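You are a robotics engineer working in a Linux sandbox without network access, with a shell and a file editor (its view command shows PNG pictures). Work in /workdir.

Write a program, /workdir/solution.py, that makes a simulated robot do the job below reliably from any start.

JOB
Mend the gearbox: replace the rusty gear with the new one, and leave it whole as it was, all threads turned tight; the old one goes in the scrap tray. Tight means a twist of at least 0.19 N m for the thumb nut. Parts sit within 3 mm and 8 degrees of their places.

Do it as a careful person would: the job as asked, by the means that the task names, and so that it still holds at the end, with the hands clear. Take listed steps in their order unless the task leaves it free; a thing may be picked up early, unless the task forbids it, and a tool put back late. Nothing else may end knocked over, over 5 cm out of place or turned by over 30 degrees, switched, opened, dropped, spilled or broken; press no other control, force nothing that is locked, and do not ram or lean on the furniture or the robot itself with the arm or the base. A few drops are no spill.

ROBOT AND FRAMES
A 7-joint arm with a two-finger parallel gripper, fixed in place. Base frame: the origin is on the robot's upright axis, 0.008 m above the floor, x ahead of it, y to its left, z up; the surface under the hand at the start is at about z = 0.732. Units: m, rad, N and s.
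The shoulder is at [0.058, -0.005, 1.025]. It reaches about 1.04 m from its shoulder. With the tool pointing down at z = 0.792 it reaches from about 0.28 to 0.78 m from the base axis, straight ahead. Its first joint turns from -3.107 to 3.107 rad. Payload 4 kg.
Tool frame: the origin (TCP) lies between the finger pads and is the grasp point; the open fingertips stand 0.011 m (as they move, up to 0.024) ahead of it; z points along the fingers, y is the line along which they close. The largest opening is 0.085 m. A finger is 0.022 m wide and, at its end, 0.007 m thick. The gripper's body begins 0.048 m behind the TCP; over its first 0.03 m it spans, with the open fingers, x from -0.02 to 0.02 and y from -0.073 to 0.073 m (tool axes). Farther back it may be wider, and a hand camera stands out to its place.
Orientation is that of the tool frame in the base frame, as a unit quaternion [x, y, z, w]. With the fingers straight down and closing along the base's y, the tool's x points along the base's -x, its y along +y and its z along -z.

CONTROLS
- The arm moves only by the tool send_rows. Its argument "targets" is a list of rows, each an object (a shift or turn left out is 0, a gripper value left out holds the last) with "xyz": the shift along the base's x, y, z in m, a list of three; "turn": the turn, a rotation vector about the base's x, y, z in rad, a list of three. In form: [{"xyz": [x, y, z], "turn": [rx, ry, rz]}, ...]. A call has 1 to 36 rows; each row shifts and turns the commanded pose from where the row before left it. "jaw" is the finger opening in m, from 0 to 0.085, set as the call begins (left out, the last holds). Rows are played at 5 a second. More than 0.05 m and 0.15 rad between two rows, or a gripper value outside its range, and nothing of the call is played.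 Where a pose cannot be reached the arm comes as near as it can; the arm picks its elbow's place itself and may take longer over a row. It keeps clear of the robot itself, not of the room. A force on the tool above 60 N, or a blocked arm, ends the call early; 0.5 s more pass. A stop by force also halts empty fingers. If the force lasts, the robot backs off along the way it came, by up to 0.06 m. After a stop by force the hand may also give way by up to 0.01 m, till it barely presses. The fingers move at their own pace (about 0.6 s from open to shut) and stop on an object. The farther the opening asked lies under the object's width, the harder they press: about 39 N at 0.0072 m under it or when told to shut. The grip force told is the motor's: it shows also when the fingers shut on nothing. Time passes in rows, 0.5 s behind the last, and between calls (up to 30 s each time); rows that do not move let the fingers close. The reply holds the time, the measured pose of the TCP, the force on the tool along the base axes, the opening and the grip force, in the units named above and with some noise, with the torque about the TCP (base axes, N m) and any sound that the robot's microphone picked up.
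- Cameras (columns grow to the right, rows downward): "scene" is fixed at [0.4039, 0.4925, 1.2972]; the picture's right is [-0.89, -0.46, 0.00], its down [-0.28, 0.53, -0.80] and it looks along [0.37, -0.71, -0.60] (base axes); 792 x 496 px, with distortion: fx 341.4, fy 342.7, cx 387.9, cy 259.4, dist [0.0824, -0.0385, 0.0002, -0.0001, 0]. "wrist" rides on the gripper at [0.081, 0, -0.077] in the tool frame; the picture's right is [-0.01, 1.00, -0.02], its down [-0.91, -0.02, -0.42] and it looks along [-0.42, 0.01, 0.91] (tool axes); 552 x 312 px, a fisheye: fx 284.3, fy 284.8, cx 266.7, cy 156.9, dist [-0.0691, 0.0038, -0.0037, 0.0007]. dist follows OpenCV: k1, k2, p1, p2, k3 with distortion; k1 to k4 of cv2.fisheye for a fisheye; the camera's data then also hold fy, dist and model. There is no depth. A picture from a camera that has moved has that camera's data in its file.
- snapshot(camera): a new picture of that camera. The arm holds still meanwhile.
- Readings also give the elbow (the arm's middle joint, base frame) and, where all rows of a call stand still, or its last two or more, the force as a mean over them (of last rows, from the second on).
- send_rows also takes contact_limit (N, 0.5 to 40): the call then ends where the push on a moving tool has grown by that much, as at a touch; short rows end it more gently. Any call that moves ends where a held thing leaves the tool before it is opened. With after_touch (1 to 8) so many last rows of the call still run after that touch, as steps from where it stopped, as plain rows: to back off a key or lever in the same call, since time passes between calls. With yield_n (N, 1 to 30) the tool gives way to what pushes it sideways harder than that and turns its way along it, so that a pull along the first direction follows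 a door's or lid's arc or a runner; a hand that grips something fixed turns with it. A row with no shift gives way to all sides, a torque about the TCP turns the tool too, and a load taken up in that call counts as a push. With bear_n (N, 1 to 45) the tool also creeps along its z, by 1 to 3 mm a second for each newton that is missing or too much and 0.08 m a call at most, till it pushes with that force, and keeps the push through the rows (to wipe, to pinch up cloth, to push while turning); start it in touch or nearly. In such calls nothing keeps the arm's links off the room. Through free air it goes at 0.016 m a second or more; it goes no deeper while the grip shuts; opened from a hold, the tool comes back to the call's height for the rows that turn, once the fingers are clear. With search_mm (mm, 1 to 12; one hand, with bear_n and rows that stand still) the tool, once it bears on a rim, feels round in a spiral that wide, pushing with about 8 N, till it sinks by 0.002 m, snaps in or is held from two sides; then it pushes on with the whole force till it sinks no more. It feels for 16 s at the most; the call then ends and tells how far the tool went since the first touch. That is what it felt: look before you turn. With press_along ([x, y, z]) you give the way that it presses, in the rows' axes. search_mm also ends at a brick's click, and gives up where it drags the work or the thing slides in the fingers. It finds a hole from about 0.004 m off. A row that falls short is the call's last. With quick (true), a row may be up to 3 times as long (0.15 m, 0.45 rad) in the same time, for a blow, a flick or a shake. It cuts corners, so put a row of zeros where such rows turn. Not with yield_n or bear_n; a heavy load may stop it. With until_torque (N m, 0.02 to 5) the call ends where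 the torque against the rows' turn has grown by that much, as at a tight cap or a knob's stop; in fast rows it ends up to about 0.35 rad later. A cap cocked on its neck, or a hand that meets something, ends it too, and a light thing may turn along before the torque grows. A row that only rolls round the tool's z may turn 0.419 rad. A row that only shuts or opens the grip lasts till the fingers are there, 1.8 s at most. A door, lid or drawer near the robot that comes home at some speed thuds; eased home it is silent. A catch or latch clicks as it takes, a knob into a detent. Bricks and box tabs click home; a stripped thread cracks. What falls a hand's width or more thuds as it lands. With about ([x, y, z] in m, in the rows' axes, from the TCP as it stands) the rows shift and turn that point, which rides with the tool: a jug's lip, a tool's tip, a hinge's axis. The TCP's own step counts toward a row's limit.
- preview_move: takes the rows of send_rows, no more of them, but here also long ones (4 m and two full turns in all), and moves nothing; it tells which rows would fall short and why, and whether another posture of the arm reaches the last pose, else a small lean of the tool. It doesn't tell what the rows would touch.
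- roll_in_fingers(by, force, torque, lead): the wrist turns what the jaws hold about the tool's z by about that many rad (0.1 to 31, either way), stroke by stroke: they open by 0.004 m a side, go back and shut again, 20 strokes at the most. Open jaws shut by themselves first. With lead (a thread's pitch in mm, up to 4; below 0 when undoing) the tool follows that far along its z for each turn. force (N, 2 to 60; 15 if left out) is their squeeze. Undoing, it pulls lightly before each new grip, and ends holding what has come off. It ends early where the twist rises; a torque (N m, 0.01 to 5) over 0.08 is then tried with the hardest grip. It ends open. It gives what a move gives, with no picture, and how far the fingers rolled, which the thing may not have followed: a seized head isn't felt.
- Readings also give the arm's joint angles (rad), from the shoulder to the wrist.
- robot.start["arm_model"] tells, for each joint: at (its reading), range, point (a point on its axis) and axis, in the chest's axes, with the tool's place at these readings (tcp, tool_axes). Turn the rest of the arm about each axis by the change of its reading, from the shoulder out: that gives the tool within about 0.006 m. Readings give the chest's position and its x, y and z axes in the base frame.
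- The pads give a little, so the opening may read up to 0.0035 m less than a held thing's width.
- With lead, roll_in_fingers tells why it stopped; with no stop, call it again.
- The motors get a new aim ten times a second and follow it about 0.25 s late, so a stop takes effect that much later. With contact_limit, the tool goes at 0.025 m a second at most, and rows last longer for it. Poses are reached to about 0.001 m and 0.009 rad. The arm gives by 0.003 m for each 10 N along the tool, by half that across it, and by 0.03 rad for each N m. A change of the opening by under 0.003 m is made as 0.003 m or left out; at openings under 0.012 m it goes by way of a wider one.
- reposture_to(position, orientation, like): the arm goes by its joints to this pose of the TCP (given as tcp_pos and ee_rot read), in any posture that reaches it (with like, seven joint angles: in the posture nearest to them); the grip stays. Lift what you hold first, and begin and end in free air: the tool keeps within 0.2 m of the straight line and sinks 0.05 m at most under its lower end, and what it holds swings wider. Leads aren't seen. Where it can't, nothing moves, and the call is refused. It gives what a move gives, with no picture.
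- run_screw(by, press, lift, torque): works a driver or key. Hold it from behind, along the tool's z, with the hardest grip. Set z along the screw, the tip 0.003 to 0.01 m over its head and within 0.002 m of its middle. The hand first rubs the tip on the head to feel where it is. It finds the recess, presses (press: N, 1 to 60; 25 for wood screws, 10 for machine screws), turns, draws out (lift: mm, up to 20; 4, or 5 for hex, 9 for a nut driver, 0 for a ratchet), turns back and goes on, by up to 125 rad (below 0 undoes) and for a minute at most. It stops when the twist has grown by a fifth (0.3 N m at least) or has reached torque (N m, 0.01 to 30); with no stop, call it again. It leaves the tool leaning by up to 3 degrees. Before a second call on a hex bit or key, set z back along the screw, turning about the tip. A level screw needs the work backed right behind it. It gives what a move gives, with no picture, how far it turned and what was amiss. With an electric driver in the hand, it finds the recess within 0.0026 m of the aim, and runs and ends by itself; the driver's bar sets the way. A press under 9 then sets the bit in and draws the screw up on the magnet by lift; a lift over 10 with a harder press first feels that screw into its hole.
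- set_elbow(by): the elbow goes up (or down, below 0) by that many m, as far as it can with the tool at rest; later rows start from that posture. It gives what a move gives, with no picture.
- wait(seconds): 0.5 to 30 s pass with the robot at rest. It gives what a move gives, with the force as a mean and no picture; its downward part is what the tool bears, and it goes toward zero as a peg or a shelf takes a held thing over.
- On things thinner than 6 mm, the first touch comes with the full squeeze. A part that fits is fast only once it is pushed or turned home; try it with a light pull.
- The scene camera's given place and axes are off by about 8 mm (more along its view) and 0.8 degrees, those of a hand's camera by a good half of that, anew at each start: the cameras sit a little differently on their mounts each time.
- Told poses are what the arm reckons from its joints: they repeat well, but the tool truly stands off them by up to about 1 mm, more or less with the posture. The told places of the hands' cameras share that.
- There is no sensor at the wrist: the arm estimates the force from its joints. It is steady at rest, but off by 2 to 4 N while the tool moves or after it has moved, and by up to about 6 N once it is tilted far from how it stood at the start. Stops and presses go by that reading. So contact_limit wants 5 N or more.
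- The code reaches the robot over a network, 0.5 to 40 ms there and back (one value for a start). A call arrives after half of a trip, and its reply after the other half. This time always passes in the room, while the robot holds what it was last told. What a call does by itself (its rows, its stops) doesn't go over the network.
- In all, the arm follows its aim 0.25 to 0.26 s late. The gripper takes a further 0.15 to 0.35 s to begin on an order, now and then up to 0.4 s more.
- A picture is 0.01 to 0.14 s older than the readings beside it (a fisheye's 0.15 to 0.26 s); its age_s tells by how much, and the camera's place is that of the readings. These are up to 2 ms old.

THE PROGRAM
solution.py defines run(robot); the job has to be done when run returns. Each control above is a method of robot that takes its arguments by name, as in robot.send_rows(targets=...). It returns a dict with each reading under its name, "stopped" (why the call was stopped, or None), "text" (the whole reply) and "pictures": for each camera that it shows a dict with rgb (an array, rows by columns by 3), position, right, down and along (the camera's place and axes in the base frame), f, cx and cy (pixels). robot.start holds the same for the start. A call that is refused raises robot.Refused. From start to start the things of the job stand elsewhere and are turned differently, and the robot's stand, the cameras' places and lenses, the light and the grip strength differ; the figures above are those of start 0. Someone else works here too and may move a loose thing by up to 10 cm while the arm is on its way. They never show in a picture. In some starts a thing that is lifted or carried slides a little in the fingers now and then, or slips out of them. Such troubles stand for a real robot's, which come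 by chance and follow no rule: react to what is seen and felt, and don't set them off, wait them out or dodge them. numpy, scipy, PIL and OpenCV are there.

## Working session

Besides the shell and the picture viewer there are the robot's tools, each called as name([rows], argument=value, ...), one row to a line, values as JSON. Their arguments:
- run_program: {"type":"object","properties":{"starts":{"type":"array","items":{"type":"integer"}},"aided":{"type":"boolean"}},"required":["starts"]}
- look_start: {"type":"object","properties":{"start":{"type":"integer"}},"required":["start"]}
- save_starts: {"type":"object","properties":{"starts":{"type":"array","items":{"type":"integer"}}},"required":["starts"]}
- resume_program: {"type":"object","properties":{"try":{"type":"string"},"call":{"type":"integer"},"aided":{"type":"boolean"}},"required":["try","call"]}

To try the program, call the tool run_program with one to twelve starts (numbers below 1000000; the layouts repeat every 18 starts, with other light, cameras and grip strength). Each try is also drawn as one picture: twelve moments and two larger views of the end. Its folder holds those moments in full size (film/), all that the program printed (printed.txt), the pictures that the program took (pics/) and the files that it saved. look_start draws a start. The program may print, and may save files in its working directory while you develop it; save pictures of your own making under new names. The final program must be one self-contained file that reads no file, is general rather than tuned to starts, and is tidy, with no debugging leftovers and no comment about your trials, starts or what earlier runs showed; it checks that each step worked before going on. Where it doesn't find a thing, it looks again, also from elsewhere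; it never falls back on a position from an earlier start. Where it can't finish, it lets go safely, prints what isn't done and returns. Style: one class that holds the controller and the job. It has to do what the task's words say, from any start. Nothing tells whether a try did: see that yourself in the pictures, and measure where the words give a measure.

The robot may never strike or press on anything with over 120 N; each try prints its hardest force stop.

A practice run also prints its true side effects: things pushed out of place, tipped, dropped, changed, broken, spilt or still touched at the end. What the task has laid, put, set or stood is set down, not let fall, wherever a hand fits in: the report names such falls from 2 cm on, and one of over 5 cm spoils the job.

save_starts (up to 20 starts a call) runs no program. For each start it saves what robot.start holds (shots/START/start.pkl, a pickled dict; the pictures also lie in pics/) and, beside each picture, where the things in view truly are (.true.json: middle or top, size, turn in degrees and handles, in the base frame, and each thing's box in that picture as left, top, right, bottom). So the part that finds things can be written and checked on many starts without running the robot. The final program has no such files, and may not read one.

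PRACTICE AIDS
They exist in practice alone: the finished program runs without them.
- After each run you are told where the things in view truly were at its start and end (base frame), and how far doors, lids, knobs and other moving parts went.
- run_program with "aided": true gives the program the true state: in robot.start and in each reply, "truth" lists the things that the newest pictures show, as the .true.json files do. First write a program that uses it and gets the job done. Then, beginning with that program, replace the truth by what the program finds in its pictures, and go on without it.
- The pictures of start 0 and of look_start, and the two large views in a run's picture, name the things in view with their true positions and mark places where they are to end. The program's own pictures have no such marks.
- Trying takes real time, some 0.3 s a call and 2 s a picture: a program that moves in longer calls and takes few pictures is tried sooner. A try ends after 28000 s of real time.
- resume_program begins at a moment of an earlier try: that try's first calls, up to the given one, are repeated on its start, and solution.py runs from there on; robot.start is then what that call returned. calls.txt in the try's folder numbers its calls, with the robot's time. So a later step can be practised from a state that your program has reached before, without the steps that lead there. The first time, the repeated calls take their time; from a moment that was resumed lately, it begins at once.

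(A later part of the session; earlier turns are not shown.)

```bash
cd /workdir; sed -n 1,450p src/job.py
```

```text
# ---------------------------------------------------------------------------------------------------- the arm

SHOULDER = np.array([0.06, 0.0, 1.025])
WRIST = 0.31            # from the TCP back to the wrist joint
FULL_STRETCH = 0.731    # from the shoulder to the wrist joint, at most
EASY_STRETCH = 0.712
LEAN_BACK = 1.05        # how far the hand may lean with its camera going up
LEAN_OVER = 0.42        # and with its camera going down
HAND_TO_TOOL = np.diag([-1.0, 1.0, -1.0])


def stretch(hand):
    return np.linalg.norm(hand[..., :3, 3] + WRIST * hand[..., :3, 2] - SHOULDER, axis=-1)


def bearing(point):
    return math.atan2(point[1] - SHOULDER[1], point[0] - SHOULDER[0])


def roll_of(hand):
    """About where the arm's last joint stands for a pose of the hand."""
    return wrap(yaw_of(hand) - math.pi - bearing(hand[:3, 3]))


def hand_at(point, roll=0.0, lean=0.0):
    return frame(point, bearing(point) + math.pi + roll, lean)


def leaned_out(hand, pivot, limit=EASY_STRETCH):
    """The pose, with the fingers pointing away from the robot as far as the arm's length asks for."""
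    axis = np.array([math.sin(bearing(pivot)), -math.cos(bearing(pivot)), 0])
    for lean in np.arange(0, 0.8, 0.02):
        pose = turned(hand, pivot, lean * axis)
        if stretch(pose) <= limit:
            break
    return pose


def drawn_in(hand, limit=FULL_STRETCH):
    """The pose, shifted towards the robot as far as the arm's length asks for."""
    wrist = hand[:3, 3] + WRIST * hand[:3, 2] - SHOULDER
    spare = math.sqrt(max(limit ** 2 - wrist[2] ** 2, 0)) / math.hypot(*wrist[:2])
    return frame([*(wrist[:2] * min(spare - 1, 0)), 0]) @ hand


def way(start, goal, step=0.04, ease=True):
    """Poses from start to goal, one for each row, that keep the last joint off its ends."""
    yaw = roll_of(goal) + bearing(goal[:3, 3]) - roll_of(start) - bearing(start[:3, 3])
    leans = [Rotation.from_matrix((frame(yaw=-yaw_of(p)) @ p)[:3, :3]) for p in (start, goal)]
    lean, shift = (leans[1] * leans[0].inv()).as_rotvec(), goal[:3, 3] - start[:3, 3]
    rows = max(np.linalg.norm(shift) / step, (abs(yaw) + np.linalg.norm(lean)) / 0.14)
    if rows < 1e-4:
        return []
    paces = np.ones(math.ceil(rows))
    if ease:
        paces = np.r_[0.3, 0.7, np.ones(max(0, math.ceil(rows - 2))), 0.7, 0.3]
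    poses = []
    for share in np.cumsum(paces) / paces.sum():
        pose = frame(start[:3, 3] + share * shift, yaw_of(start) + share * yaw)
        pose[:3, :3] = pose[:3, :3] @ (Rotation.from_rotvec(share * lean) * leans[0]).as_matrix()
        poses.append(pose)
    return poses


def spin(start, angle):
    """Poses that only roll the hand, anticlockwise from above."""
    rows = math.ceil(abs(angle) / 0.39)
    return [start @ frame(yaw=angle * (k + 1) / rows) for k in range(rows)]


def underside(grip):
    """Points on the fingers, the gripper's body and the camera, in the hand's frame, as it closes for a pinch."""
    shut, wide, tip = grip.width / 2 / MM + 2, grip.opening / 2 / MM, -fingertip(grip.width) / MM
    rows = [(np.linspace(-11, 11, 5), shut, tip), (np.linspace(-11, 11, 5), wide + 3, tip + 1),
            (np.linspace(-12, 12, 5), wide + 8, tip + 1), ((-12, 0, 12), wide + 12, tip + 20),
            ((-19, 0, 19), wide + 32, tip + 45), ((-38, 38), 60, 65), ((-100, -70, 40), 20, 58), ((-50, 50), 30, 130)]
    return np.array([(x, side * y, z) for xs, y, z in rows for x in xs for side in (-1, 1)]) * MM


def slant_of(part, axis):
    """How far the hand has to lean back to bring upright a part whose axis is given in the hand's frame."""
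    if part is RUSTY_GEAR:
        axis = axis * np.copysign(1, axis[..., 2:])
    return wrap(np.arctan2(-axis[..., 0], axis[..., 2]) - 1) + 1


def plan_grip(part, pose, ground, yaw):
    """The best pinch and pose of the hand on a loose part: clear of the ground, in reach, upright and at the yaw."""
    angles = np.array(list(itertools.product(np.radians(range(-180, 180, 6)), np.arange(-7, 13) * 0.06,
                                             np.arange(-2, 3) * 0.15)))
    turns = np.tile(np.eye(4), (len(angles), 1, 1))
    turns[:, :3, :3] = Rotation.from_euler('ZYX', angles + [yaw, 0, 0]).as_matrix()
    twist, lean, sideways = angles.T
    roll, slant = wrap(yaw + twist - math.pi - bearing(pose[:3, 3])), slant_of(part, pose[:3, 2] @ turns[:, :3, :3])
    awkward = (0.05 * abs(twist) + 0.3 * (abs(twist) > 0.05) + np.maximum(lean, -1.5 * lean) + 2 * abs(sideways)
               + 20 * np.maximum(abs(roll) - 2.8, 0))
    to_right = 0.5 * abs(slant) + 2.5 * abs(slant - slant.clip(-LEAN_OVER, LEAN_BACK))
    options = []
    for grip in part.pinches if pose[2, 2] > -0.5 else part.pinches[-1:]:
        along = abs(turns[:, :3, 1] @ pose[:3, :3] @ (UP if grip.across is None else grip.across)).clip(0, 1)
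        askew = np.arcsin(along) if grip.across is None else np.arccos(along)
        price = (awkward + 3 * askew + (0.2 if grip.across is UP else to_right) + (grip is not part.pinches[0]))
        for aside, back in itertools.product((0, -3, 3, -6, 6), (0, 1, 2, 3.5, 5, 7)) if askew.min() < 0.6 else ():
            hands = frame(placed(pose, grip.at)) @ turns[askew < 0.6] @ frame((aside * MM, 0, grip.back + back * MM))
            points = placed_each(hands, underside(grip))
            sunk = ground(points) + 0.5 * MM - points[..., 2]
            if grip.across is None and pose[2, 2] > 0.3:
                local = placed(np.linalg.inv(pose), points)
                sunk = np.maximum(sunk, part.summit(local) - local[..., 2])
            bite = (fingertip(grip.width) - grip.back) / MM - back
            cost = (price[askew < 0.6] + 0.01 * abs(aside) + 0.03 * back + 0.1 * max(2 - bite, 0) ** 2
                    + 0.5 * sunk.max(1).clip(0) / MM + 0.3 * (stretch(hands) - EASY_STRETCH).clip(0) / MM)
            options.append((cost.min(), grip, hands[cost.argmin()]))
    return min(options, key=lambda option: option[0], default=(0, None, None))[1:]


# ---------------------------------------------------------------------------------------------------- the job

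NUTS = ('first nut', 'second nut')
THINGS = {NUTS[0]: NUT, NUTS[1]: NUT, 'cover': COVER, 'rod': ROD, 'old gear': RUSTY_GEAR, 'new gear': GEAR,
          'bush': BUSH, 'washer': WASHER, 'tray': TRAY}
# Where the parts sit in the case, and how far above that they are clear of their pins.
SEATS = {name: frame(np.array(at) * MM) for name, at in {
    NUTS[0]: (*STUDS[0], 45.8), NUTS[1]: (*STUDS[1], 45.8), 'cover': (0, 0, 42.5), 'rod': (-14, 0, 27),
    'old gear': (-20, 0, 19), 'new gear': (-20, 0, 19), 'bush': (-20, 0, 19), 'washer': (-20, 0, 16)}.items()}
ENTRY = {NUTS[0]: 0.019, NUTS[1]: 0.019, 'cover': 0.023, 'rod': 0.017, 'new gear': 0.026, 'bush': 0.025,
         'washer': 0.028}
ROUND = (*NUTS, 'bush', 'washer')
NOMINAL_TABLE = 0.735
CLEARANCE = 0.072       # above the table, over everything on the case
PITCH = 1 * MM
THREAD = 6.5 * MM       # how far a nut runs on its thread
STROKE = 4.6            # rad that one grip turns a nut
TIGHTEN = 0.35          # N m


class GearboxMender:
    def __init__(self, robot):
        self.robot = robot
        self.reading = robot.start
        self.aim = self.hand
        self.mount = np.eye(4)
        self.case = None
        self.table = NOMINAL_TABLE
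        self.at = {}                # where each loose thing was last seen
        self.astray = set()         # loose parts that may lie any way up
        self.colours = {}           # samples of each part's colour
        self.fitted = set(SEATS) - {'new gear'}
        self.held, self.in_hand, self.grip = None, None, NUT.pinches[0]
        self.grid, self.bare = None, None

    # ------------------------------------------------------------------------------------------ moving

    @property
    def hand(self):
        pose = frame(self.reading['tcp_pos'])
        pose[:3, :3] = Rotation.from_quat(self.reading['ee_rot']).as_matrix() @ HAND_TO_TOOL
        return pose

    @property
    def width(self):
        return self.reading['grip_width']

    def note(self, reading):
        """Keeps a reply, and notices when the held part is gone."""
        self.reading = reading
        if self.held and (self.width < 0.006 or 'left the tool' in (reading['stopped'] or '')):
            name, self.held = self.held, None
            self.at[name] = frame([*(self.hand @ self.in_hand)[:2, 3], self.table], yaw_of(self.hand @ self.in_hand))
            self.astray.add(name)
            self.aim = self.hand
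            raise InterruptedError(f'the {name} slipped out of the fingers')

    def play(self, poses, **options):
        """Sends the hand through the poses. Returns why it stopped early, or None."""
        for first in range(0, len(poses), 36):
            rows = []
            for pose in poses[first:first + 36]:
                turn = Rotation.from_matrix(pose[:3, :3] @ self.aim[:3, :3].T).as_rotvec()
                rows.append({'xyz': (pose[:3, 3] - self.aim[:3, 3]).round(7).tolist(), 'turn': turn.round(7).tolist()})
                self.aim = pose
            self.note(self.robot.send_rows(targets=rows, **options))
            stopped = self.reading['stopped'] or ('out of reach' if 'out of reach' in self.reading['text'] else None)
            if stopped and "row's line" in stopped:
                self.aim = raised(self.aim, self.hand[2, 3] - self.aim[2, 3])
            elif stopped and 'hold nothing' not in stopped or 'bear_n' in options:
                self.aim = self.hand
            if stopped:
                return stopped
        return None

    def move(self, *goals, step=0.04, **options):
        """Through free air, by way of the goals. Returns whether the hand arrived."""
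        poses = [self.aim]
        for goal in goals:
            poses += way(poses[-1], goal, step)
        stopped = self.play(poses[1:] + poses[-1:], **options) or ''
        drift, miss = offset(self.aim, self.hand), offset(poses[-1], self.hand)
        far_off = np.linalg.norm(drift[:3]) > 1.5 * MM or np.linalg.norm(drift[3:]) > 0.02
        self.aim = self.aim @ nudge(drift * (1 if far_off else 0.2))
        if 'passed its limit' in stopped or 'blocked' in stopped:
            raise InterruptedError('the arm met something')
        return np.linalg.norm(miss[:3]) < 0.01 and np.linalg.norm(miss[3:]) < 0.1

    def lift(self, height, step=0.004, pull=9):
        """Draws what the fingers hold straight up, and puts it back if it holds fast. Returns whether it came."""
        start = self.aim
        rows = way(start, drawn_in(raised(start, height)), step)
        if self.play(rows + rows[-1:], contact_limit=pull) or self.hand[2, 3] < self.aim[2, 3] - 3.5 * MM:
            self.play(way(self.aim, start, step, False) + [start])
            return False
        return True

    def roll_to(self, goal, **options):
        """Lets the fingers move, then shifts the hand to the goal's place and rolls it round to the goal."""
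        angle = roll_of(goal) - roll_of(self.aim)
        there = goal @ frame(yaw=-angle)
        self.play([self.aim] + way(self.aim, there, ease=False) + spin(there, angle), **options)

    def hangs(self, hand):
        """How far the held part reaches below the TCP with the hand at a pose."""
        return hand[2, 3] - placed(hand @ self.in_hand, THINGS[self.held].hull)[:, 2].min()

    def travel(self, goal, **options):
        """Up, over everything on the table, and down to the goal; from a fresh posture if the arm is contorted."""
        joints = self.reading['joint angles']
        for contorted in (abs(joints[2]) > 1.4 or joints[5] < 0 and tilt_of(goal) < 0.5, True):
            if contorted:
                self.unfold()
            safe = self.table + CLEARANCE + (max(self.hangs(self.aim), self.hangs(goal)) if self.held else 0.03)
            over = [drawn_in(raised(p, safe - p[2, 3])) for p in (self.aim, goal) if p[2, 3] < safe - MM]
            if self.move(*over, goal, step=0.03 if self.held else 0.045, **options) or contorted:
                return

    def lower(self, goal, beyond=0.0):
        """Straight down to the goal and a little beyond, ending at a touch. Returns the height left to go."""
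        slow = raised(goal, min(0.008, max(0.0, self.aim[2, 3] - goal[2, 3])))
        self.play(way(self.aim, slow, 0.004, False) + way(slow, raised(goal, -beyond), 0.0015, False) or [goal],
                  contact_limit=6)
        return self.hand[2, 3] - goal[2, 3]

    def straighten_elbow(self):
        if abs(self.reading['joint angles'][2]) > 0.5:
            self.note(self.robot.set_elbow(by=0.2))
            self.aim = self.hand

    def unfold(self):
        """Into the posture from which the hand can roll freely both ways."""
        pose = hand_at(SHOULDER + [0.5, 0, 0.035])
        if self.aim[2, 3] < pose[2, 3] - 0.05:
            self.move(drawn_in(raised(self.aim, 0.06)), drawn_in(raised(self.aim, pose[2, 3] - self.aim[2, 3]), 0.62))
        quaternion = Rotation.from_matrix(pose[:3, :3] @ HAND_TO_TOOL).as_quat()
        self.note(self.robot.reposture_to(position=pose[:3, 3].tolist(), orientation=quaternion.tolist(),
                                          like=[0, 0.7, 0, 1.6, 0, 0.8, 0]))
        self.aim = self.hand

    # ------------------------------------------------------------------------------------------ seeing

    def look(self):
        return make_view(self.robot.snapshot(camera='wrist')['pictures']['wrist'], self.hand, self.width)

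    def look_at(self, point, height, roll=0.0):
        pose = raised(hand_at(point, roll), height)
        if stretch(pose) > EASY_STRETCH:
            pose = leaned_out(raised(hand_at(point), height), point)
        self.travel(drawn_in(pose), **({} if self.held else {'jaw': 0.085}))
        return self.look()

    def bodies(self, but=None):
        """The things that can hide others, with their poses."""
        poses = {**self.at, **{name: self.case @ SEATS[name] for name in self.fitted}}
        if self.held:
            poses[self.held] = self.hand @ self.in_hand
        return [(THINGS[name], pose) for name, pose in poses.items() if name != but] + \
            ([] if but == 'case' else [(OPEN_CASE, self.case)])

    def fit_case(self, views, guess, known_to):
        shut = 'cover' in self.fitted
        others = [body for body in self.bodies('case') if not (shut and body[0] is COVER)]
        return fit(SHUT_CASE if shut else OPEN_CASE, views, self.mount, guess, known_to, others)

    def case_in(self, view):
        """The case's pose as this picture has it, which shares the arm's small errors at this posture."""
        found = self.fit_case([view], self.case, spread(1.5, 0.7, 0.03, 0.4))
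        if found.quality < 0.3 or apart(found.pose, self.case) > 3 * MM:
            raise InterruptedError('the gearbox is not where it was')
        return found.pose if found.quality > 0.5 else self.case

    def follow_case(self):
        """Finds the case again, as it may have been shifted."""
        views = [self.look_at(self.case[:3, 3], 0.19, roll) for roll in (-1.0, 1.0)]
        part, turns = SHUT_CASE if 'cover' in self.fitted else OPEN_CASE, yaw_of(self.case) + np.arange(-0.8, 0.8, 0.05)
        guesses = [self.case, *sweep(part, views, self.mount, self.case[:3, 3], 0.15, 0.0025, turns, count=2)]
        best = best_of(self.fit_case(views, guess, spread(4, 0.01, 0.01, 4)) for guess in guesses)
        if best.quality > 0.6:
            self.case = best.pose

    def survey(self, bearings, distance):
        self.unfold()
        views, leans = [], [0.05, 0.65]
        for angle in bearings:
            for lean in leans:
                point = SHOULDER + [distance * math.cos(angle), distance * math.sin(angle), 0.035]
                self.move(hand_at(point, lean=lean), step=0.045, jaw=0.085)
                views.append(self.look())
            leans.reverse()
        return views

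    def find_case(self, views):
        """Finds the case, and on it the camera's mount and the table's height."""
        for guess in sweep(SHUT_CASE, views, self.mount, np.array([0.55, 0.1, NOMINAL_TABLE]), 0.5, 0.004, count=2):
            over = drawn_in(raised(guess, 0.19), EASY_STRETCH)[:3, 3]
            close = []
            for roll in (-0.7, -2.2, 0.8, 2.3):
                self.move(hand_at(over, roll), step=0.045)
                close.append(self.look())
            found = calibrate(close, guess)
            if found.quality < 0.6:
                continue
            flat = placed(found.pose, np.array([46 * MM, -6 * MM, SHUT_CASE.face + fingertip(0)]))
            above = frame(flat, yaw_of(found.pose) + self.side(found.pose))
            self.move(drawn_in(raised(above, 0.06)), raised(above, 0.025), jaw=0.008)
            error = self.feel_down(above, 0.02)
            self.move(raised(above, error + 0.03))
            unmoved = fit(SHUT_CASE, [self.look()], found.mount, found.pose, spread(1.5, 1.5, 0.03, 0.4)).quality > 0.5
            if abs(error) > 0.018 or not unmoved:
                continue
            mount = np.linalg.inv(close[0].eye) @ raised(close[0].eye @ found.mount, error)
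            found = fit(SHUT_CASE, close, mount, raised(found.pose, error), spread(5, 0.01, 0.01, 2),
                        mount_spread=MOUNT_SPREAD)
            self.case, self.mount, self.table = found.pose, found.mount, found.pose[2, 3]
            return True
        return False

    def feel_down(self, goal, beyond):
        """Slowly down till the hand touches something. Returns how far above the goal that was."""
        self.play(way(self.aim, raised(goal, -beyond), 0.002, False), contact_limit=6)
        return self.hand[2, 3] - goal[2, 3]

    def find_everything(self):
        views = []
        for bearings, distance in (((-0.3, 0.2, 0.7), 0.5), ((1.0, 0.45, -0.05, -0.6), 0.42), ((-0.5, 0.0, 0.5), 0.5)):
            latest = self.survey(bearings, distance)
            views = latest if self.case is None else views + latest
            if self.case is None and not self.find_case(views):
                continue
            self.grid, self.bare = bare_table(views, self.mount, self.case[:3, 3], 0.45, 0.005)
            for name, foot, cell in (('tray', 0, 0.004), ('new gear', 0.006, 0.0025)):
                centre = self.case[:3, 3] + foot * UP
                for guess in [] if name in self.at else sweep(THINGS[name], views, self.mount, centre, 0.5, cell, count=3):
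                    if stretch(hand_at(guess[:3, 3], lean=0.6)) < FULL_STRETCH and apart(guess, self.case) > 0.08:
                        self.at[name] = guess
                        if self.sight(name, self.look_at(guess[:3, 3], 0.15), 0.65):
                            break
                        del self.at[name]
            if 'tray' in self.at and 'new gear' in self.at:
                return
        raise RuntimeError('the gearbox, the new gear or the scrap tray is not to be seen')

    def ground(self, name):
        return relief(self.bodies(name), np.array([*self.at[name][:2, 3], self.table]))

    def sight(self, name, view, enough=0.75):
        """Looks for a loose thing in a picture, first where it was last seen. Notes its pose if it is there."""
        part, last, others = THINGS[name], self.at[name], self.bodies(name)

        def near(guesses):
            fits = (resting(part, [view], self.mount, guess, others, self.table) for guess in guesses)
            return best_of(f for f in fits if has_room(part, f.pose, others, self.table - 2 * MM))

        best = near([last])
        if best.quality < 0.8:
            cell = 0.002 if part in (TRAY, COVER) else 0.001
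            best = best_of([best, near(sweep(part, [view], self.mount, last[:3, 3], 0.13, cell, count=4))])
        if best.quality > enough:
            self.at[name] = best.pose
        return best.quality > enough

    def hunt(self, name, view):
        """Looks from all sides for a part that may lie any way up, and on anything. Returns the best fit."""
        part, last, others = THINGS[name], self.at[name], self.bodies(name)
        over = drawn_in(frame([*last[:2, 3], self.table + 0.16]), EASY_STRETCH)[:3, 3]
        views = [view]
        for roll in (-2.0, 2.0):
            self.travel(hand_at(over, roll))
            views.append(self.look())
        for view in views:
            view.like = likeness(view, self.colours.get(name, self.colours[NUTS[0]]))
            for twin in (placed(pose, body.hull) for body, pose in others if body is part):
                cv2.fillConvexPoly(view.like, cv2.convexHull(project(view, self.mount, twin).astype(np.int32)), 0)

        def judge(guess, tilt):
            found = fit(part, views, self.mount, guess, spread(2, 2, tilt, 5), others, least=0.3)
            colour = coloured(part, views, self.mount, found.pose[None])[0] / (0.4 if part is GEAR else 0.65)
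            found.quality *= min(1, colour) * has_room(part, found.pose, others, self.table)
            return found

        guesses = [last, self.case @ SEATS[name], *tumbled(part, views, self.mount, last, self.ground(name)),
                   *sweep(part, views, self.mount, np.array([*last[:2, 3], self.table]), 0.15, 0.0015, count=2)]
        best, middle = best_of(judge(guess, 3) for guess in guesses), part.pinches[0].at
        about = frame(placed(best.pose, middle), math.atan2(best.pose[1, 0], best.pose[0, 0]))
        level = best_of(judge(about @ nudge([0, 0, 0, flip, 0, 0]) @ frame(-middle), 0.05) for flip in (0, math.pi))
        if level.quality > best.quality - 0.04:
            best = level
        if part in (ROD, BUSH, WASHER) and best.pose[2, 2] < 0:
            best.pose = best.pose @ nudge([0, 0, part.hull[:, 2].max(), math.pi, 0, 0])
        return Record(pose=best.pose, quality=best.quality, views=views)

    def locate(self, name, roll=0.0):
        """Looks for a loose thing from above, and further round if it has gone. Returns pictures of it."""
        last, best = self.at[name], Record(quality=0)
        for x, y in ((0, 0), (-0.14, 0), (-0.02, 0.17), (-0.02, -0.17), (-0.15, -0.25), (-0.15, 0.25)):
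            self.at[name] = frame((x, y, 0)) @ last
            view = self.look_at(self.at[name][:3, 3], 0.15, 0.0 if x or y or name in self.astray else roll)
            if name not in self.astray and self.sight(name, view, 0.65 if name == 'tray' else 0.75):
                return [view]
            if name != 'tray':
                best = best_of([best, self.hunt(name, view)])
            if best.quality > 0.4 and apart(best.pose, best.views[-1].hand) > 0.05:
                self.at[name] = best.pose
                best = self.hunt(name, self.look_at(best.pose[:3, 3], 0.15))
            if best.quality > 0.65:
                break
        self.at[name] = best.pose if best.quality > 0.5 else last
        if best.quality <= 0.5:
            raise RuntimeError(f'the {name} is not to be seen')
        self.astray.discard(name)
        return best.views

    def see_held(self, view):
        """Measures how the held part lies between the fingers."""
        part, expected, others = THINGS[self.held], view.hand @ self.in_hand, self.bodies(self.held)
        best = fit(part, [view], self.mount, expected, spread(1.5, 0.3, 0.3, 3), others)
        middle = placed(expected, self.grip.at)
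        slides = [frame(view.hand[:3, :3] @ [x, 0, z]) @ turned(expected, middle, lean * view.hand[:3, 1])
                  for x in np.arange(-8, 9, 1.0) * MM for z in np.arange(-8, 4, 1.5) * MM
                  for lean in np.radians(np.arange(-40, 41, 4))]
        likeliest = slides[agreement(part, [view], self.mount, np.array(slides), 1.2).argmax()]
        guesses = [likeliest] + [turned(expected, middle, math.pi * view.hand[:3, 1])] * (part is NUT)
        slid = best_of(fit(part, [view], self.mount, guess, spread(2, 2, 3, 3), others) for guess in guesses)
        if slid.quality > best.quality + 0.12:
            best = slid
        if best.quality > 0.35:
            self.in_hand = np.linalg.inv(view.hand) @ best.pose
        return best.quality > 0.35

    # ------------------------------------------------------------------------------------------ handling
```

```bash
cd /workdir; sed -n 451,900p src/job.py; cat dev/build.sh; cat dev/tail.py
```

```text
    @staticmethod
    def side(pose):
        """Which way round the hand goes on a part that has to be gripped across its y."""
        return 0.0 if abs(roll_of(frame(pose[:3, 3], yaw_of(pose)))) < 2.7 else math.pi

    def grip_on(self, name):
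        """A pinch and the hand's pose for it: as the part's seat needs them if that can be done, else as it can."""
        part, pose = THINGS[name], self.case @ SEATS[name] if name in self.fitted else self.at[name]
        yaw = yaw_of(hand_at(pose[:3, 3])) if name in ROUND else yaw_of(pose) + self.side(self.case)
        if name in self.fitted:
            return part.pinches[0], frame(placed(pose, part.pinches[0].tcp), yaw - (STROKE / 2 if name in NUTS else 0))
        return plan_grip(part, pose, self.ground(name), yaw)

    def reach_for(self, name, views):
        """Brings the open fingers round a part. Returns its pose, or None if that failed."""
        part, (grip, hand) = THINGS[name], self.grip_on(name)
        if grip is None:
            return None
        self.grip = grip
        self.travel(drawn_in(raised(hand, 0.028)), jaw=grip.opening)
        self.straighten_elbow()
        view, others = self.look(), self.bodies(name)
        if name in self.fitted:
            pose = self.case @ SEATS[name]
            found = fit(part, [view], self.mount, self.case_in(view) @ SEATS[name],
                        spread(0.3, 3 if part is NUT else 0.1, 0.05, 0.3), others)
        else:
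            pose = self.at[name]
            found = resting(part, views + [view], self.mount, pose, others, self.table)
            found = fit(part, [view], self.mount, found.pose, spread(1.5, 0.1, 0.1, 3), others)
        shown = placed(found.pose, part.core[visible(part, view, self.mount, found.pose, others)])
        if found.quality > 0.4:
            self.colours.setdefault(name, sample(view.rgb, project(view, self.mount, shown)[None]))
        elif len(shown) > 25:
            return None
        hand = found.pose @ np.linalg.inv(pose) @ hand
        self.move(drawn_in(raised(hand, 0.02)))
        if self.lower(hand, 3 * MM if part in (GEAR, WASHER) else 0.0) > 3.5 * MM:
            self.move(drawn_in(raised(hand, 0.028)))
            return None
        return found.pose

    def take(self, name, pose):
        """Notes that the shut fingers hold a part that lay at the pose; they have centred and aligned it."""
        in_hand = np.linalg.inv(self.hand) @ pose
        middle = placed(in_hand, self.grip.at)
        axis = in_hand[:3, :3] @ (UP if self.grip.across is None else self.grip.across)
        aligned = axis * ([1, 0, 1] if self.grip.across is None else [0, 1, 0])
        turn = np.cross(axis, aligned / np.linalg.norm(aligned))
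        self.held, self.in_hand = name, frame((0, -middle[1], 0)) @ turned(in_hand, middle, turn)
        self.fitted.discard(name)
        self.at.pop(name, None)

    def pick(self, name):
        """Grips a part and lifts it clear. Returns whether it is held."""
        views, seat = [], self.case @ SEATS[name]
        if self.held == name:
            return True
        if name not in self.fitted:
            views = self.locate(name, 0.0 if name in (*ROUND, *self.astray) else roll_of(self.grip_on(name)[1]))
            if name in NUTS and apart(self.at[name], seat) < 2.5 * MM:
                self.fitted.add(name)
        pose = self.reach_for(name, views)
        if pose is not None:
            self.play([self.aim], jaw=0.0)
            if abs(self.width - self.grip.width) > 3.5 * MM:
                self.let_go()
            elif name in NUTS and name in self.fitted:
                self.unscrew(name, pose[2, 3] - seat[2, 3])
            else:
                self.take(name, pose)
                if name == 'old gear' and apart(pose, seat) < 3 * MM and pose[2, 3] < seat[2, 3] + 0.01:
                    self.draw_off_shaft(raised(self.aim, seat[2, 3] - pose[2, 3]))
                elif not self.lift(0.028):
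                    self.at[name] = pose
                    self.let_go()
        if not self.held and name not in self.fitted:
            self.astray.add(name)
        return self.held == name

    def bush_clings(self):
        """Whether the bush's brass shows in the held gear's bore, on the side where a sunken bush is hidden."""
        view = self.look()
        self.see_held(view)
        bore, hub = arc(0, np.arange(2.5, 8, 0.5), 17.9, -yaw_of(self.in_hand), 0.8), arc(15, (2, 4), 17.9, 0, 2.5)
        return brassy(view, self.mount, view.hand @ self.in_hand, bore, hub) > 0.08

    def bush_shows(self, view, pose):
        """Whether the far side of the bush's rim, seen aslant, stands out as brass against the case's floor."""
        away = pose[:3, 3] - view.eye[:3, 3]
        rim, floor = arc(0, [5.3], 20, 0, 0.5), [(5.3, y, 20) for y in (-10, -8, 8, 10)]
        return brassy(view, self.mount, frame(pose[:3, 3], math.atan2(away[1], away[0])), rim, floor) > 0.5

    def draw_off_shaft(self, seated):
        """Lifts the rusty gear so that the washer and the bush stay behind; seated is the hand's pose on it at home.

        The washer clings to the gear for a while and carries the bush, so the gear is swayed till both sink back. The
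        bush can also wedge in the end of the bore, from which rocking frees it while the shaft still guides it.
        """
        if not self.lift(seated[2, 3] + 0.011 - self.aim[2, 3]):
            raise RuntimeError('the rusty gear holds fast')
        lifted = self.aim
        for sway in np.tile([0, 1, 0, 1.5], 8) * MM:
            if not self.bush_clings():
                break
            self.play([frame(placed(frame(yaw=k * math.pi / 4), np.array([sway * (1 - k / 24), 0, 0]))) @ lifted
                       for k in range(1, 25)])
        else:
            raise RuntimeError('the bush sticks in the rusty gear')
        free, clear = raised(seated, 0.024), raised(seated, 0.05)
        aside = min((clear @ frame((0, y, 0.012)) for y in (-0.075, 0.075)), key=stretch)
        mouth = placed(free @ self.in_hand, 2 * MM * UP)
        self.move(free, step=0.004)
        for swing in (0.07, 0.08, 0.1, 0.08, 0.1, 0.12):
            self.play([turned(free, mouth, swing * (1 - k / 18) * math.sin(k * math.pi / 3) * axis)
                       for axis in np.eye(3)[:2] for k in range(1, 19)])
            self.move(drawn_in(clear), step=0.008)
            self.move(drawn_in(raised(clear, 0.012)), drawn_in(aside), step=0.02)
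            if self.is_seated('bush', self.look()):
                return
            self.move(drawn_in(raised(clear, 0.012)), drawn_in(clear), step=0.02)
            if self.lower(free) > 2 * MM:
                break
        self.move(drawn_in(clear), step=0.008)

    def let_go(self):
        self.held = None
        self.play([self.aim], jaw=max(self.grip.opening, min(self.width + 0.005, 0.085)))
        self.move(drawn_in(raised(self.aim, 0.03)), step=0.015)

    def free_spot(self, room, inward):
        """The bare place nearest the case that has so much room, in reach with the wrist so far inward of it."""
        free = self.bare.astype(np.uint8)
        cell = self.grid[0, 1, 0] - self.grid[0, 0, 0]
        for body, pose in self.bodies(self.held):
            cells = (placed(pose, body.points) - self.grid[0, 0])[:, :2] / cell
            cv2.fillConvexPoly(free, cv2.convexHull(cells.round().astype(np.int32)), 0)
        lack = np.maximum(room - cv2.distanceTransform(free, cv2.DIST_L2, 5) * cell, 0)
        out = np.linalg.norm((self.grid - SHOULDER)[..., :2], axis=-1)
        nearest = 0.33 + 0.7 * max(inward, 0)
        farthest = np.clip(np.linalg.norm((self.case[:3, 3] - SHOULDER)[:2]), nearest + 0.08, 0.64 + min(inward, 0))
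        cost = np.linalg.norm(self.grid - self.case[:3, 3], axis=-1) + 20 * lack + 5 * abs(out - out.clip(nearest, farthest))
        return self.grid[np.unravel_index(cost.argmin(), cost.shape)]

    def righting_lean(self):
        """The lean of the hand that brings the held part as nearly upright as may be."""
        if self.grip.across is UP:
            return 0.0
        return float(np.clip(slant_of(THINGS[self.held], self.in_hand[:3, 2]), -LEAN_OVER, LEAN_BACK))

    def hand_for(self, spot, roll):
        """The hand's pose that sets the held part on a spot; one held by its faces is leant so that it lies down."""
        hand = hand_at(spot, roll, self.righting_lean()) @ nudge([0, 0, 0, 0.45 * round(self.in_hand[1, 2]), 0, 0])
        fingers = hand[2, 3] - placed(hand, underside(self.grip))[:, 2].min()
        return frame([*(spot - (hand @ self.in_hand)[:3, 3])[:2], max(self.hangs(hand), fingers)]) @ hand

    def park(self):
        """Sets the held part down on the table, turned so that it can be gripped again."""
        name, part = self.held, THINGS[self.held]
        for _ in range(5):
            lean, roll = self.righting_lean(), roll_of(self.hand)
            if lean > 0.5:
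                spot = self.free_spot(max(part.room, 0.09), WRIST * math.sin(lean) * math.cos(0.7))
                roll = math.copysign(0.7, bearing(spot) - bearing(self.case[:3, 3]))
            else:
                regrip = 0.0 if name in ROUND else wrap(roll + yaw_of(self.in_hand) + self.side(self.case))
                roll = np.clip(roll + np.clip(regrip, -2.4, 2.4) - regrip, -2.8, 2.8)
                spot = self.free_spot(part.room, WRIST * math.sin(lean) * math.cos(roll))
            self.travel(raised(self.hand_for(spot, roll), 0.022))
            self.see_held(self.look())
            goal = self.hand_for(spot, roll)
            self.move(raised(goal, 0.014))
            if self.lower(goal, 0.006) < 0.008 and self.reading['stopped']:
                self.at[name] = self.hand @ self.in_hand
                if tilt_of(self.at[name]) > 0.35:
                    self.astray.add(name)
                else:
                    self.at[name] = frame(spot, yaw_of(self.at[name]))
                self.let_go()
                return
            self.bare &= np.linalg.norm(self.grid - spot, axis=-1) > 0.03
        raise RuntimeError(f'there is no free place for the {name}')

    def scrap(self):
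        """Sets the held gear down in the tray."""
        roll = roll_of(self.hand)

        def in_tray():
            spot = self.at['tray'][:3, 3] + 4 * MM * UP
            inward = np.array([-math.cos(bearing(spot)), -math.sin(bearing(spot)), 0])
            hand = self.hand_for(spot, roll)
            shift = np.clip(stretch(hand) - EASY_STRETCH, 0, 0.01) * inward
            return leaned_out(frame(shift) @ hand, spot + shift + 0.027 * inward)

        for _ in range(4):
            self.travel(drawn_in(raised(in_tray(), 0.055)))
            view, last = self.look(), self.at['tray']
            self.see_held(view)
            if not self.sight('tray', view, 0.65):
                self.locate('tray')
            if apart(last, self.at['tray']) < 0.01:
                self.move(raised(in_tray(), 0.035))
                if self.lower(in_tray(), 0.005) < 0.01:
                    self.at['old gear'] = self.hand @ self.in_hand
                    self.let_go()
                    return
        raise RuntimeError('the old gear could not be set into the tray')

    def held_square(self):
        """Whether the held part lies in the fingers as the case needs it."""
        yaw = -yaw_of(self.in_hand) if self.held in ROUND else self.side(self.case)
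        off = offset(np.linalg.inv(frame(THINGS[self.held].pinches[0].tcp, yaw)), self.in_hand)
        return np.linalg.norm(off[:3]) < 3 * MM and np.linalg.norm(off[3:5]) < 0.045 and abs(off[5]) < 0.15

    def over_seat(self, case):
        """The upright hand's pose that brings the held part to its seat."""
        seat, in_hand = case @ SEATS[self.held], frame(self.in_hand[:3, 3], yaw_of(self.in_hand))
        yaw = yaw_of(hand_at(seat[:3, 3]) @ in_hand) if self.held in ROUND else yaw_of(seat)
        return frame(seat[:3, 3], yaw) @ np.linalg.inv(in_hand)

    def insert(self):
        """Lowers the held part over its pins. Returns whether it went home; it is still held."""
        name, entry = self.held, ENTRY[self.held]
        short = THREAD if name in NUTS else 0.0
        high = max(entry, CLEARANCE - SEATS[name][2, 3] - 0.004)
        self.travel(drawn_in(raised(self.over_seat(self.case), high)))
        self.straighten_elbow()
        for attempt in range(5):
            view = self.look()
            if not self.see_held(view) or not self.held_square():
                return False
            goal = self.over_seat(self.case_in(view))
            self.move(raised(goal, entry), step=0.008)
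            if attempt == 0 and high > entry + 0.005:
                continue
            goal = raised(goal, short)
            gap = self.lower(goal, 0.002)
            if gap > 2 * MM and not (name == 'new gear' and gap < 0.012):
                self.play([self.aim] * 3, bear_n=8, search_mm=3)
                gap = self.lower(raised(self.aim, goal[2, 3] - self.aim[2, 3]), 0.002)
            if name == 'new gear' and 2 * MM < gap < 0.012:
                bore = (self.hand @ self.in_hand)[:3, 3]
                self.play([turned(self.aim, bore, 0.08 * math.sin(k * math.pi / 8) * UP) for k in range(33)], bear_n=4)
                gap = self.lower(raised(self.aim, goal[2, 3] - self.aim[2, 3]), 0.002)
            if gap < 2 * MM:
                return True
            self.move(raised(self.aim, goal[2, 3] - short + entry - self.aim[2, 3]), step=0.005)
        return False

    def lose(self, name):
        """Notes that a part is not on its seat, but somewhere about."""
        self.fitted.discard(name)
        self.astray.add(name)
        self.at[name] = self.case @ SEATS[name]

    def is_seated(self, name, view):
        part, seat, others = THINGS[name], self.case_in(view) @ SEATS[name], self.bodies(name)
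        found = best_of(fit(part, [view], self.mount, seat @ frame(yaw=turn), spread(0.7, 2, 1, 4), others)
                        for turn in ((0, -TOOTH, TOOTH) if part is GEAR else (0,)))
        off = offset(seat, found.pose)
        return (found.quality > (0.3 if part is BUSH else 0.45)
                and max(math.hypot(*off[:2]), off[2]) < 2.5 * MM and abs(off[5]) < math.radians(5)
                and (part is not BUSH or self.bush_shows(view, found.pose)))

    # ------------------------------------------------------------------------------------------ nuts

    def unscrew(self, name, height):
        """Turns the gripped nut, which stands so far up its thread, off it stroke by stroke. Ends holding it."""
        foot = self.aim[:3, 3] - height * UP
        for _ in range(16):
            height = min(height + PITCH * STROKE / (2 * math.pi), THREAD + MM)
            self.roll_to(hand_at(foot + height * UP, STROKE / 2), jaw=0.0)
            if abs(self.width - self.grip.width) > 2.5 * MM:
                self.let_go()
                self.lose(name)
                return
            if height > THREAD:
                self.take(name, self.hand @ frame(-self.grip.tcp))
                if self.lift(0.016, step=0.002, pull=6):
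                    return
                self.held = None
                self.fitted.add(name)
            self.roll_to(hand_at(foot + height * UP, -STROKE / 2), jaw=self.grip.opening)
        raise RuntimeError(f'the {name} does not come off')

    def nut_height(self, name, expected):
        """How far a nut on its stud is above its seat, and its pose."""
        view = self.look()
        seat = self.case_in(view) @ SEATS[name]
        found = fit(NUT, [view], self.mount, raised(seat, expected), spread(0.15, 3, 0.05, 1), self.bodies(name))
        return found.pose[2, 3] - seat[2, 3], found.pose

    def screw_down(self, name):
        """Runs the held nut down its stud and tightens it. Returns whether it is tight on the cover."""
        self.roll_to(hand_at(self.aim[:3, 3] - 1.5 * MM * UP, -STROKE / 2))
        height = THREAD
        for _ in range(14):
            self.roll_to(hand_at(self.aim[:3, 3] + MM * UP, STROKE / 2), jaw=self.grip.opening)
            self.play([self.aim])
            height, pose = self.nut_height(name, height)
            start = hand_at(placed(pose, self.grip.tcp), STROKE / 2)
            self.move(start)
            if height < 1.5 * MM:
                break
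            self.roll_to(hand_at(start[:3, 3] - 1.5 * MM * UP, -STROKE / 2), jaw=0.0)
        else:
            raise RuntimeError(f'the {name} does not run down its thread')
        self.move(hand_at(start[:3, 3]))
        for _ in range(3):
            self.note(self.robot.roll_in_fingers(by=16, lead=PITCH / MM, torque=TIGHTEN))
            self.aim = self.hand
            if self.reading['stopped']:
                break
        stop = self.reading['stopped'] or ''
        slipped_at = re.search(r'about ([\d.]+) N m', stop)
        tight = 'torque asked for' in stop or bool(slipped_at) and float(slipped_at[1]) > 0.25
        self.let_go()
        return tight and self.nut_height(name, 0)[0] < 1.5 * MM

    # ------------------------------------------------------------------------------------------ the steps

    def persist(self, step):
        """Repeats a step until it says that it is done; a part that slips out is fetched again."""
        for attempt in range(10):
            try:
                if attempt and self.case is not None:
                    self.move(drawn_in(raised(self.aim, 0.03)), step=0.015)
                    self.follow_case()
                if step():
                    return
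            except InterruptedError as trouble:
                print(trouble)
        raise RuntimeError('a step failed too often')

    def take_off(self, name):
        if not self.pick(name):
            return False
        self.park()
        return name not in self.astray and self.sight(name, self.look(), 0.5)

    def discard_old_gear(self):
        if self.pick('old gear'):
            self.scrap()
        if 'old gear' in self.fitted:
            return False
        return abs(offset(self.at['tray'], self.at['old gear'])[:3]).max() < 0.03

    def check_shaft(self):
        """Sees that the washer and the bush have stayed on the shaft; what has not is put on again later."""
        missing, shaft = self.fitted & {'washer', 'bush'}, (self.case @ SEATS['bush'])[:3, 3]
        for roll in (1.5, -1.5, 2.5):
            if missing:
                self.travel(drawn_in(hand_at(shaft, roll) @ frame((-0.02, 0, 0.085))), jaw=0.085)
                view = self.look()
                missing = {name for name in missing if not self.is_seated(name, view)}
        for name in missing:
            self.lose(name)
        return 'washer' in self.fitted or 'bush' not in self.fitted or self.take_off('bush')

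    def put_on(self, name):
        if name in self.fitted:
            return True
        if not self.pick(name):
            if name in self.fitted:
                self.lose(name)
            return False
        if not (self.held_square() and self.insert()):
            self.park()
            return False
        self.held, done = None, False
        self.fitted.add(name)
        try:
            if name in NUTS:
                done = self.screw_down(name)
            else:
                self.let_go()
                done = self.is_seated(name, self.look())
        finally:
            if not done:
                self.lose(name)
        return done

    def steps(self):
        yield 'find the gearbox, the new gear and the tray', lambda: self.find_everything() or True
        for name in (*NUTS, 'cover', 'rod'):
            yield f'take the {name} off', lambda name=name: self.take_off(name)
        yield 'put the rusty gear in the scrap tray', self.discard_old_gear
        yield 'check the washer and the bush', self.check_shaft
        for name in ('washer', 'bush', 'new gear', 'rod', 'cover', *NUTS):
            yield f'have the {name} on', lambda name=name: self.put_on(name)

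    def stand_clear(self):
        try:
            if self.held:
                self.park()
        except (InterruptedError, RuntimeError) as trouble:
            print(trouble)
        self.held = None
        self.play([self.aim], jaw=min(self.width + 0.006, 0.085))
        self.travel(drawn_in(frame([*self.aim[:2, 3], self.table + 0.22], yaw_of(self.aim)), 0.62))

    def mend(self):
        to_do = list(self.steps())
        try:
            while to_do:
                self.persist(to_do[0][1])
                to_do.pop(0)
            print('The gearbox is mended.')
        except (RuntimeError, self.robot.Refused) as trouble:
            print(f'stopped: {trouble}. Not done:', '; '.join(words for words, _ in to_do))
        self.stand_clear()


def run(robot):
    GearboxMender(robot).mend()
#!/bin/bash
# usage: build.sh final | build.sh dev [main-snippet-file]
cd /workdir
cat src/vision.py src/job.py > solution.py
if [ "$1" != final ]; then
  echo "
TRACE = 'find_case sight locate see_held reach_for pick park scrap insert is_seated unscrew nut_height screw_down take_off put_on held_square hunt bush_clings draw_off_shaft check_shaft grip_on discard_old_gear follow_case lift unfold'.split()
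def MAIN(m): m.mend()" >> solution.py
  [ -n "$2" ] && cat "$2" >> solution.py
  cat dev/tail.py >> solution.py
fi
python3 -m py_compile solution.py && python3 -m pyflakes solution.py 2>/dev/null | head


# ======================= development harness =======================
import pickle, time, traceback, functools
LOG = []; RECS = []; G = Record(calls=0, t=0, truth={}, m=None, depth=0)
def dbg(*a):
    LOG.append(f'[{G.calls} {G.t:.0f}] ' + ' '.join(str(x) for x in a))
def r1(a, n=1): return np.round(a, n).tolist()
def six(o): return r1(np.r_[o[:3] * 1e3, np.degrees(o[3:])])
class Proxy:
    def __init__(self, robot): self._r = robot; self.start = robot.start; self.Refused = robot.Refused
    def __getattr__(self, name):
        f = getattr(self._r, name)
        def call(**kw):
            r = f(**kw); G.calls += 1; G.t = r.get('t', G.t)
            if r.get('truth'):
                G.truth = [t for t in r['truth'] if 'centre' in t and 'foot_top_z' in t]
            if name == 'snapshot':
                m = G.m
                RECS.append(dict(tag=G.stack[-1] if G.stack else '', call=G.calls, pic=r['pictures']['wrist'], truth=r.get('truth'), held=m.held, in_hand=m.in_hand, fitted=set(m.fitted), at=dict(m.at), case=m.case, mount=m.mount,
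                                 **{k: m.reading.get(k) for k in ('t', 'tcp_pos', 'ee_rot', 'grip_width', 'joint angles')}))
                dbg('  snap', len(RECS) - 1)
            else:
                o = {k: v for k, v in kw.items() if k not in ('targets', 'position', 'orientation', 'like')}
                extra = [l for l in r['text'].split('\n') if not l.startswith(('t:', 'tcp', 'ee_', 'contact_f', 'wrist_t', 'grip_w', 'grasp', 'joint', 'elbow', 'chest', 'mean f'))]
                dbg('  ', name[:4], len(kw.get('targets', ())), o, 'p', r1(np.array(r['tcp_pos']) * 1e3), 'aimerr', r1((np.array(r['tcp_pos']) - G.m.aim[:3, 3]) * 1e3), 'f', r['contact_force'], 'tz', r['wrist_torque'][2], 'w', r['grip_width'], 'j3,7', r['joint angles'][2], r['joint angles'][6], ' '.join(extra)[:330].replace("the force on the tool changed by as much as was asked; the commanded pose now lies on the row's line, as far along as the tool got", 'TOUCH'))
            return r
        return call
G.stack = []
_fit = fit
NAMES = {id(v): k for k, v in dict(OPEN=OPEN_CASE, SHUT=SHUT_CASE, COVER=COVER, NUT=NUT, ROD=ROD, GEAR=GEAR, TRAY=TRAY, RUSTY=RUSTY_GEAR, WASHER=WASHER, BUSH=BUSH).items()}
def fit(part, views, mount, anchor, *a, **k):
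    f = _fit(part, views, mount, anchor, *a, **k)
    if G.stack[-1:] not in (['find_case'], ['hunt']): dbg('     fit', NAMES.get(id(part)), len(views), 'q', round(f.quality, 2), 'd', six(offset(anchor, f.pose)), 'at', r1(f.pose[:3, 3] * 1e3))
    return f
def TRUE(name):
    key = {'old gear': 'rusty', 'new gear': 'new'}.get(name, name.split()[-1])
    return [(t['centre'], t['tilt']) for t in G.truth if key in t['name'] or key == 'new' and t['name'] == 'gear']
def traced(name):
    f = getattr(GearboxMender, name)
    @functools.wraps(f)
    def g(self, *a, **k):
        dbg(' ' * len(G.stack) + '>' + name, [x for x in a if isinstance(x, str)], self.held or ''); G.stack.append(name)
        try: out = f(self, *a, **k)
        except Exception as e:
            dbg('!' + name, repr(e)); raise
        finally: G.stack.pop()
        if name == 'see_held': dbg('   in hand', six(offset(frame(-THINGS[self.held].pinches[0].tcp), self.in_hand)))
        if name == 'find_case' and out: dbg('   case', r1(self.case[:3, 3] * 1e3), round(math.degrees(yaw_of(self.case)), 1), 'mount', six(offset(np.eye(4), self.mount)), [(t['centre'], t['foot_top_z'], t['yaw']) for t in G.truth if t['name'] == 'gear case'])
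        if name == 'hunt': dbg('   HUNT', a[0], round(out.quality, 2), r1(placed(out.pose, THINGS[a[0]].hull.mean(0)) * 1e3), 'tilt', round(math.degrees(tilt_of(out.pose))), TRUE(a[0]))
        if name == 'bush_clings': dbg('   ', TRUE('bush'))
        if name == 'grip_on' and out[0] is not None and a[0] not in self.fitted: dbg('   PLAN', a[0], round(out[0].opening * 1e3), 'roll', round(roll_of(out[1]), 2), 'tilt', round(tilt_of(out[1]), 2), 'pinch', r1(placed(np.linalg.inv(out[1]) @ self.at[a[0]], out[0].at) * 1e3))
        if name == 'nut_height': dbg('   height', round(out[0] * 1e3, 2))
        if isinstance(out, (bool, np.bool_)): dbg('   <' + name, out)
        if name in ('park', 'scrap', 'is_seated', 'screw_down'): flush()
        return out
    setattr(GearboxMender, name, g)
for _n in TRACE:
    if hasattr(GearboxMender, _n): traced(_n)
def flush():
    open('log.txt', 'w').write('\n'.join(LOG) + '\n')
def run(robot):
    t0 = time.time()
    G.m = GearboxMender(Proxy(robot))
    try: MAIN(G.m)
    except Exception: print(traceback.format_exc()[-900:]); dbg(traceback.format_exc())
    flush(); pickle.dump(RECS, open('recs.pkl', 'wb')); print('sim', G.t, 'real', round(time.time() - t0), 'calls', G.calls)
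```

```bash
cd /workdir; sed -n 298,325p src/vision.py; cat dev/ed.py; cat dev/sum.sh; cat dev/m5.py; ls runs 2>/dev/null | tail -3; ls; awk 'length>120{print FILENAME": "FNR": "length}' src/*.py
```

```text
    x, y = direction[..., 0], direction[..., 1]
    return np.stack([x * x - y * y, 2 * x * y], -1) / (x * x + y * y + 1e-30)[..., None]


def level_grid(centre, span, cell):
    steps = np.arange(-round(span / cell), round(span / cell) + 1) * cell
    return np.dstack([*np.meshgrid(steps, steps), np.zeros((len(steps),) * 2)]) + centre


def sweep(part, views, mount, centre, span, cell, turns=None, count=1):
    """The likeliest poses of an upright part with its foot on a level square about the centre."""
    size = np.linalg.norm(part.points[:, :2], axis=1).max() + 0.015
    grid, window = level_grid(centre, span + size, cell), level_grid(np.zeros(3), size, cell)
    middle, masks = len(window) // 2, [clear_pixels(view, mount) for view in views]

    def from_above(height, measure):
        total, weights = 0, 1e-9
        for view, mask in zip(views, masks):
            pixels = project(view, mount, grid + height * UP)
            ray = view.eye[:3, 3] - grid
            weight = cv2.erode(sample(mask, pixels), np.ones((3, 3))) * (ray[..., 2] / (ray ** 2).sum(-1)) ** 4
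            total = total + weight[..., None] * measure(sample(view.lab, pixels))
            weights = weights + weight[..., None]
        return (total / weights).astype(np.float32)

    heights = np.where(part.top & ~part.line, (part.points[:, 2] / 0.003).round(), -1)
    levels = [heights == h for h in np.unique(heights) if h >= 0]
    fields = [from_above(part.points[level, 2].mean(), lambda lab: grain(lab, 0.6)) for level in levels]
class Ed:
    def __init__(s,p): s.p='/workdir/'+p; s.s=open(s.p).read()
    def __enter__(s): return s
    def __exit__(s,t,*a):
        if t is None: open(s.p,'w').write(s.s)
    def sub(s,a,b):
        assert s.s.count(a)==1,(s.s.count(a),a); s.s=s.s.replace(a,b)
    def cut(s,a,b,new):
        i=s.s.index(a); j=s.s.index(b,i); s.s=s.s[:i]+new+s.s[j:]
#!/bin/bash
for d in /workdir/runs/$1_*; do L=$d/log.txt; echo "${d##*start}: cling $(grep -c '>bush_clings' $L) bushok $(grep -A12 ">is_seated \['bush'\] old" $L | grep "<is_seated" | awk '{print substr($4,1,1)}' | tr -d '\n') retry $(grep -c '>follow_case' $L) hunt $(grep -c HUNT $L) notsq $(grep -c '<held_square False' $L) search $(grep -c search_mm $L) mesh $(grep -c "'bear_n': 4" $L) liftF $(grep -c '<lift False' $L) seatF $(grep -c '<is_seated False' $L) tight $(grep ' roll ' $L | grep -o 'torque asked for\|about [0-9.]* N m' | sed 's/torque asked for/T/; s/about //; s/ N m//' | tr '\n' ' ')"; done
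P_DROP, P_SHAFT = 0.25, 0.0
def MAIN(m):
    rng = np.random.default_rng(int(np.asarray(m.robot.start['pictures']['wrist']['rgb']).sum())); seen = set(); travel = m.travel; shed = m.draw_off_shaft
    def drop(key, poses):
        dbg('DROP', key); m.play(poses or [m.aim], jaw=m.width + 0.012); m.play([m.aim], jaw=0.0); m.play([m.aim])
    def trav(goal, **o):
        key = (m.held, G.stack[0] if G.stack else '')
        if m.held and key not in seen:
            seen.add(key)
            if rng.random() < P_DROP:
                safe = m.table + CLEARANCE + m.hangs(m.aim)
                a, b = (drawn_in(raised(p, max(0, safe - p[2, 3]))) for p in (m.aim, goal))
                poses = way(m.aim, a, 0.03) + way(a, b, 0.03); k = int(rng.integers(3, len(poses)))
                m.play(poses[:k]); drop(key, poses[k:k + 3])
        travel(goal, **o)
    def sh(hand):
        if 'shed' not in seen:
            seen.add('shed')
            if rng.random() < P_SHAFT: m.move(raised(hand, 0.011), step=0.004); drop('shaft', [m.aim, m.aim, raised(m.aim, 0.008), raised(m.aim, 0.008)])
        shed(hand)
    m.travel, m.draw_off_shaft = trav, sh
    m.mend()
033_start50
033_start51
033_start52
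__pycache__
dev
pics
runs
shots
solution.py
src
start0
src/job.py: 352: 123
src/job.py: 592: 125
src/vision.py: 150: 145
src/vision.py: 196: 123
src/vision.py: 270: 121
src/vision.py: 387: 121
src/vision.py: 430: 121
```

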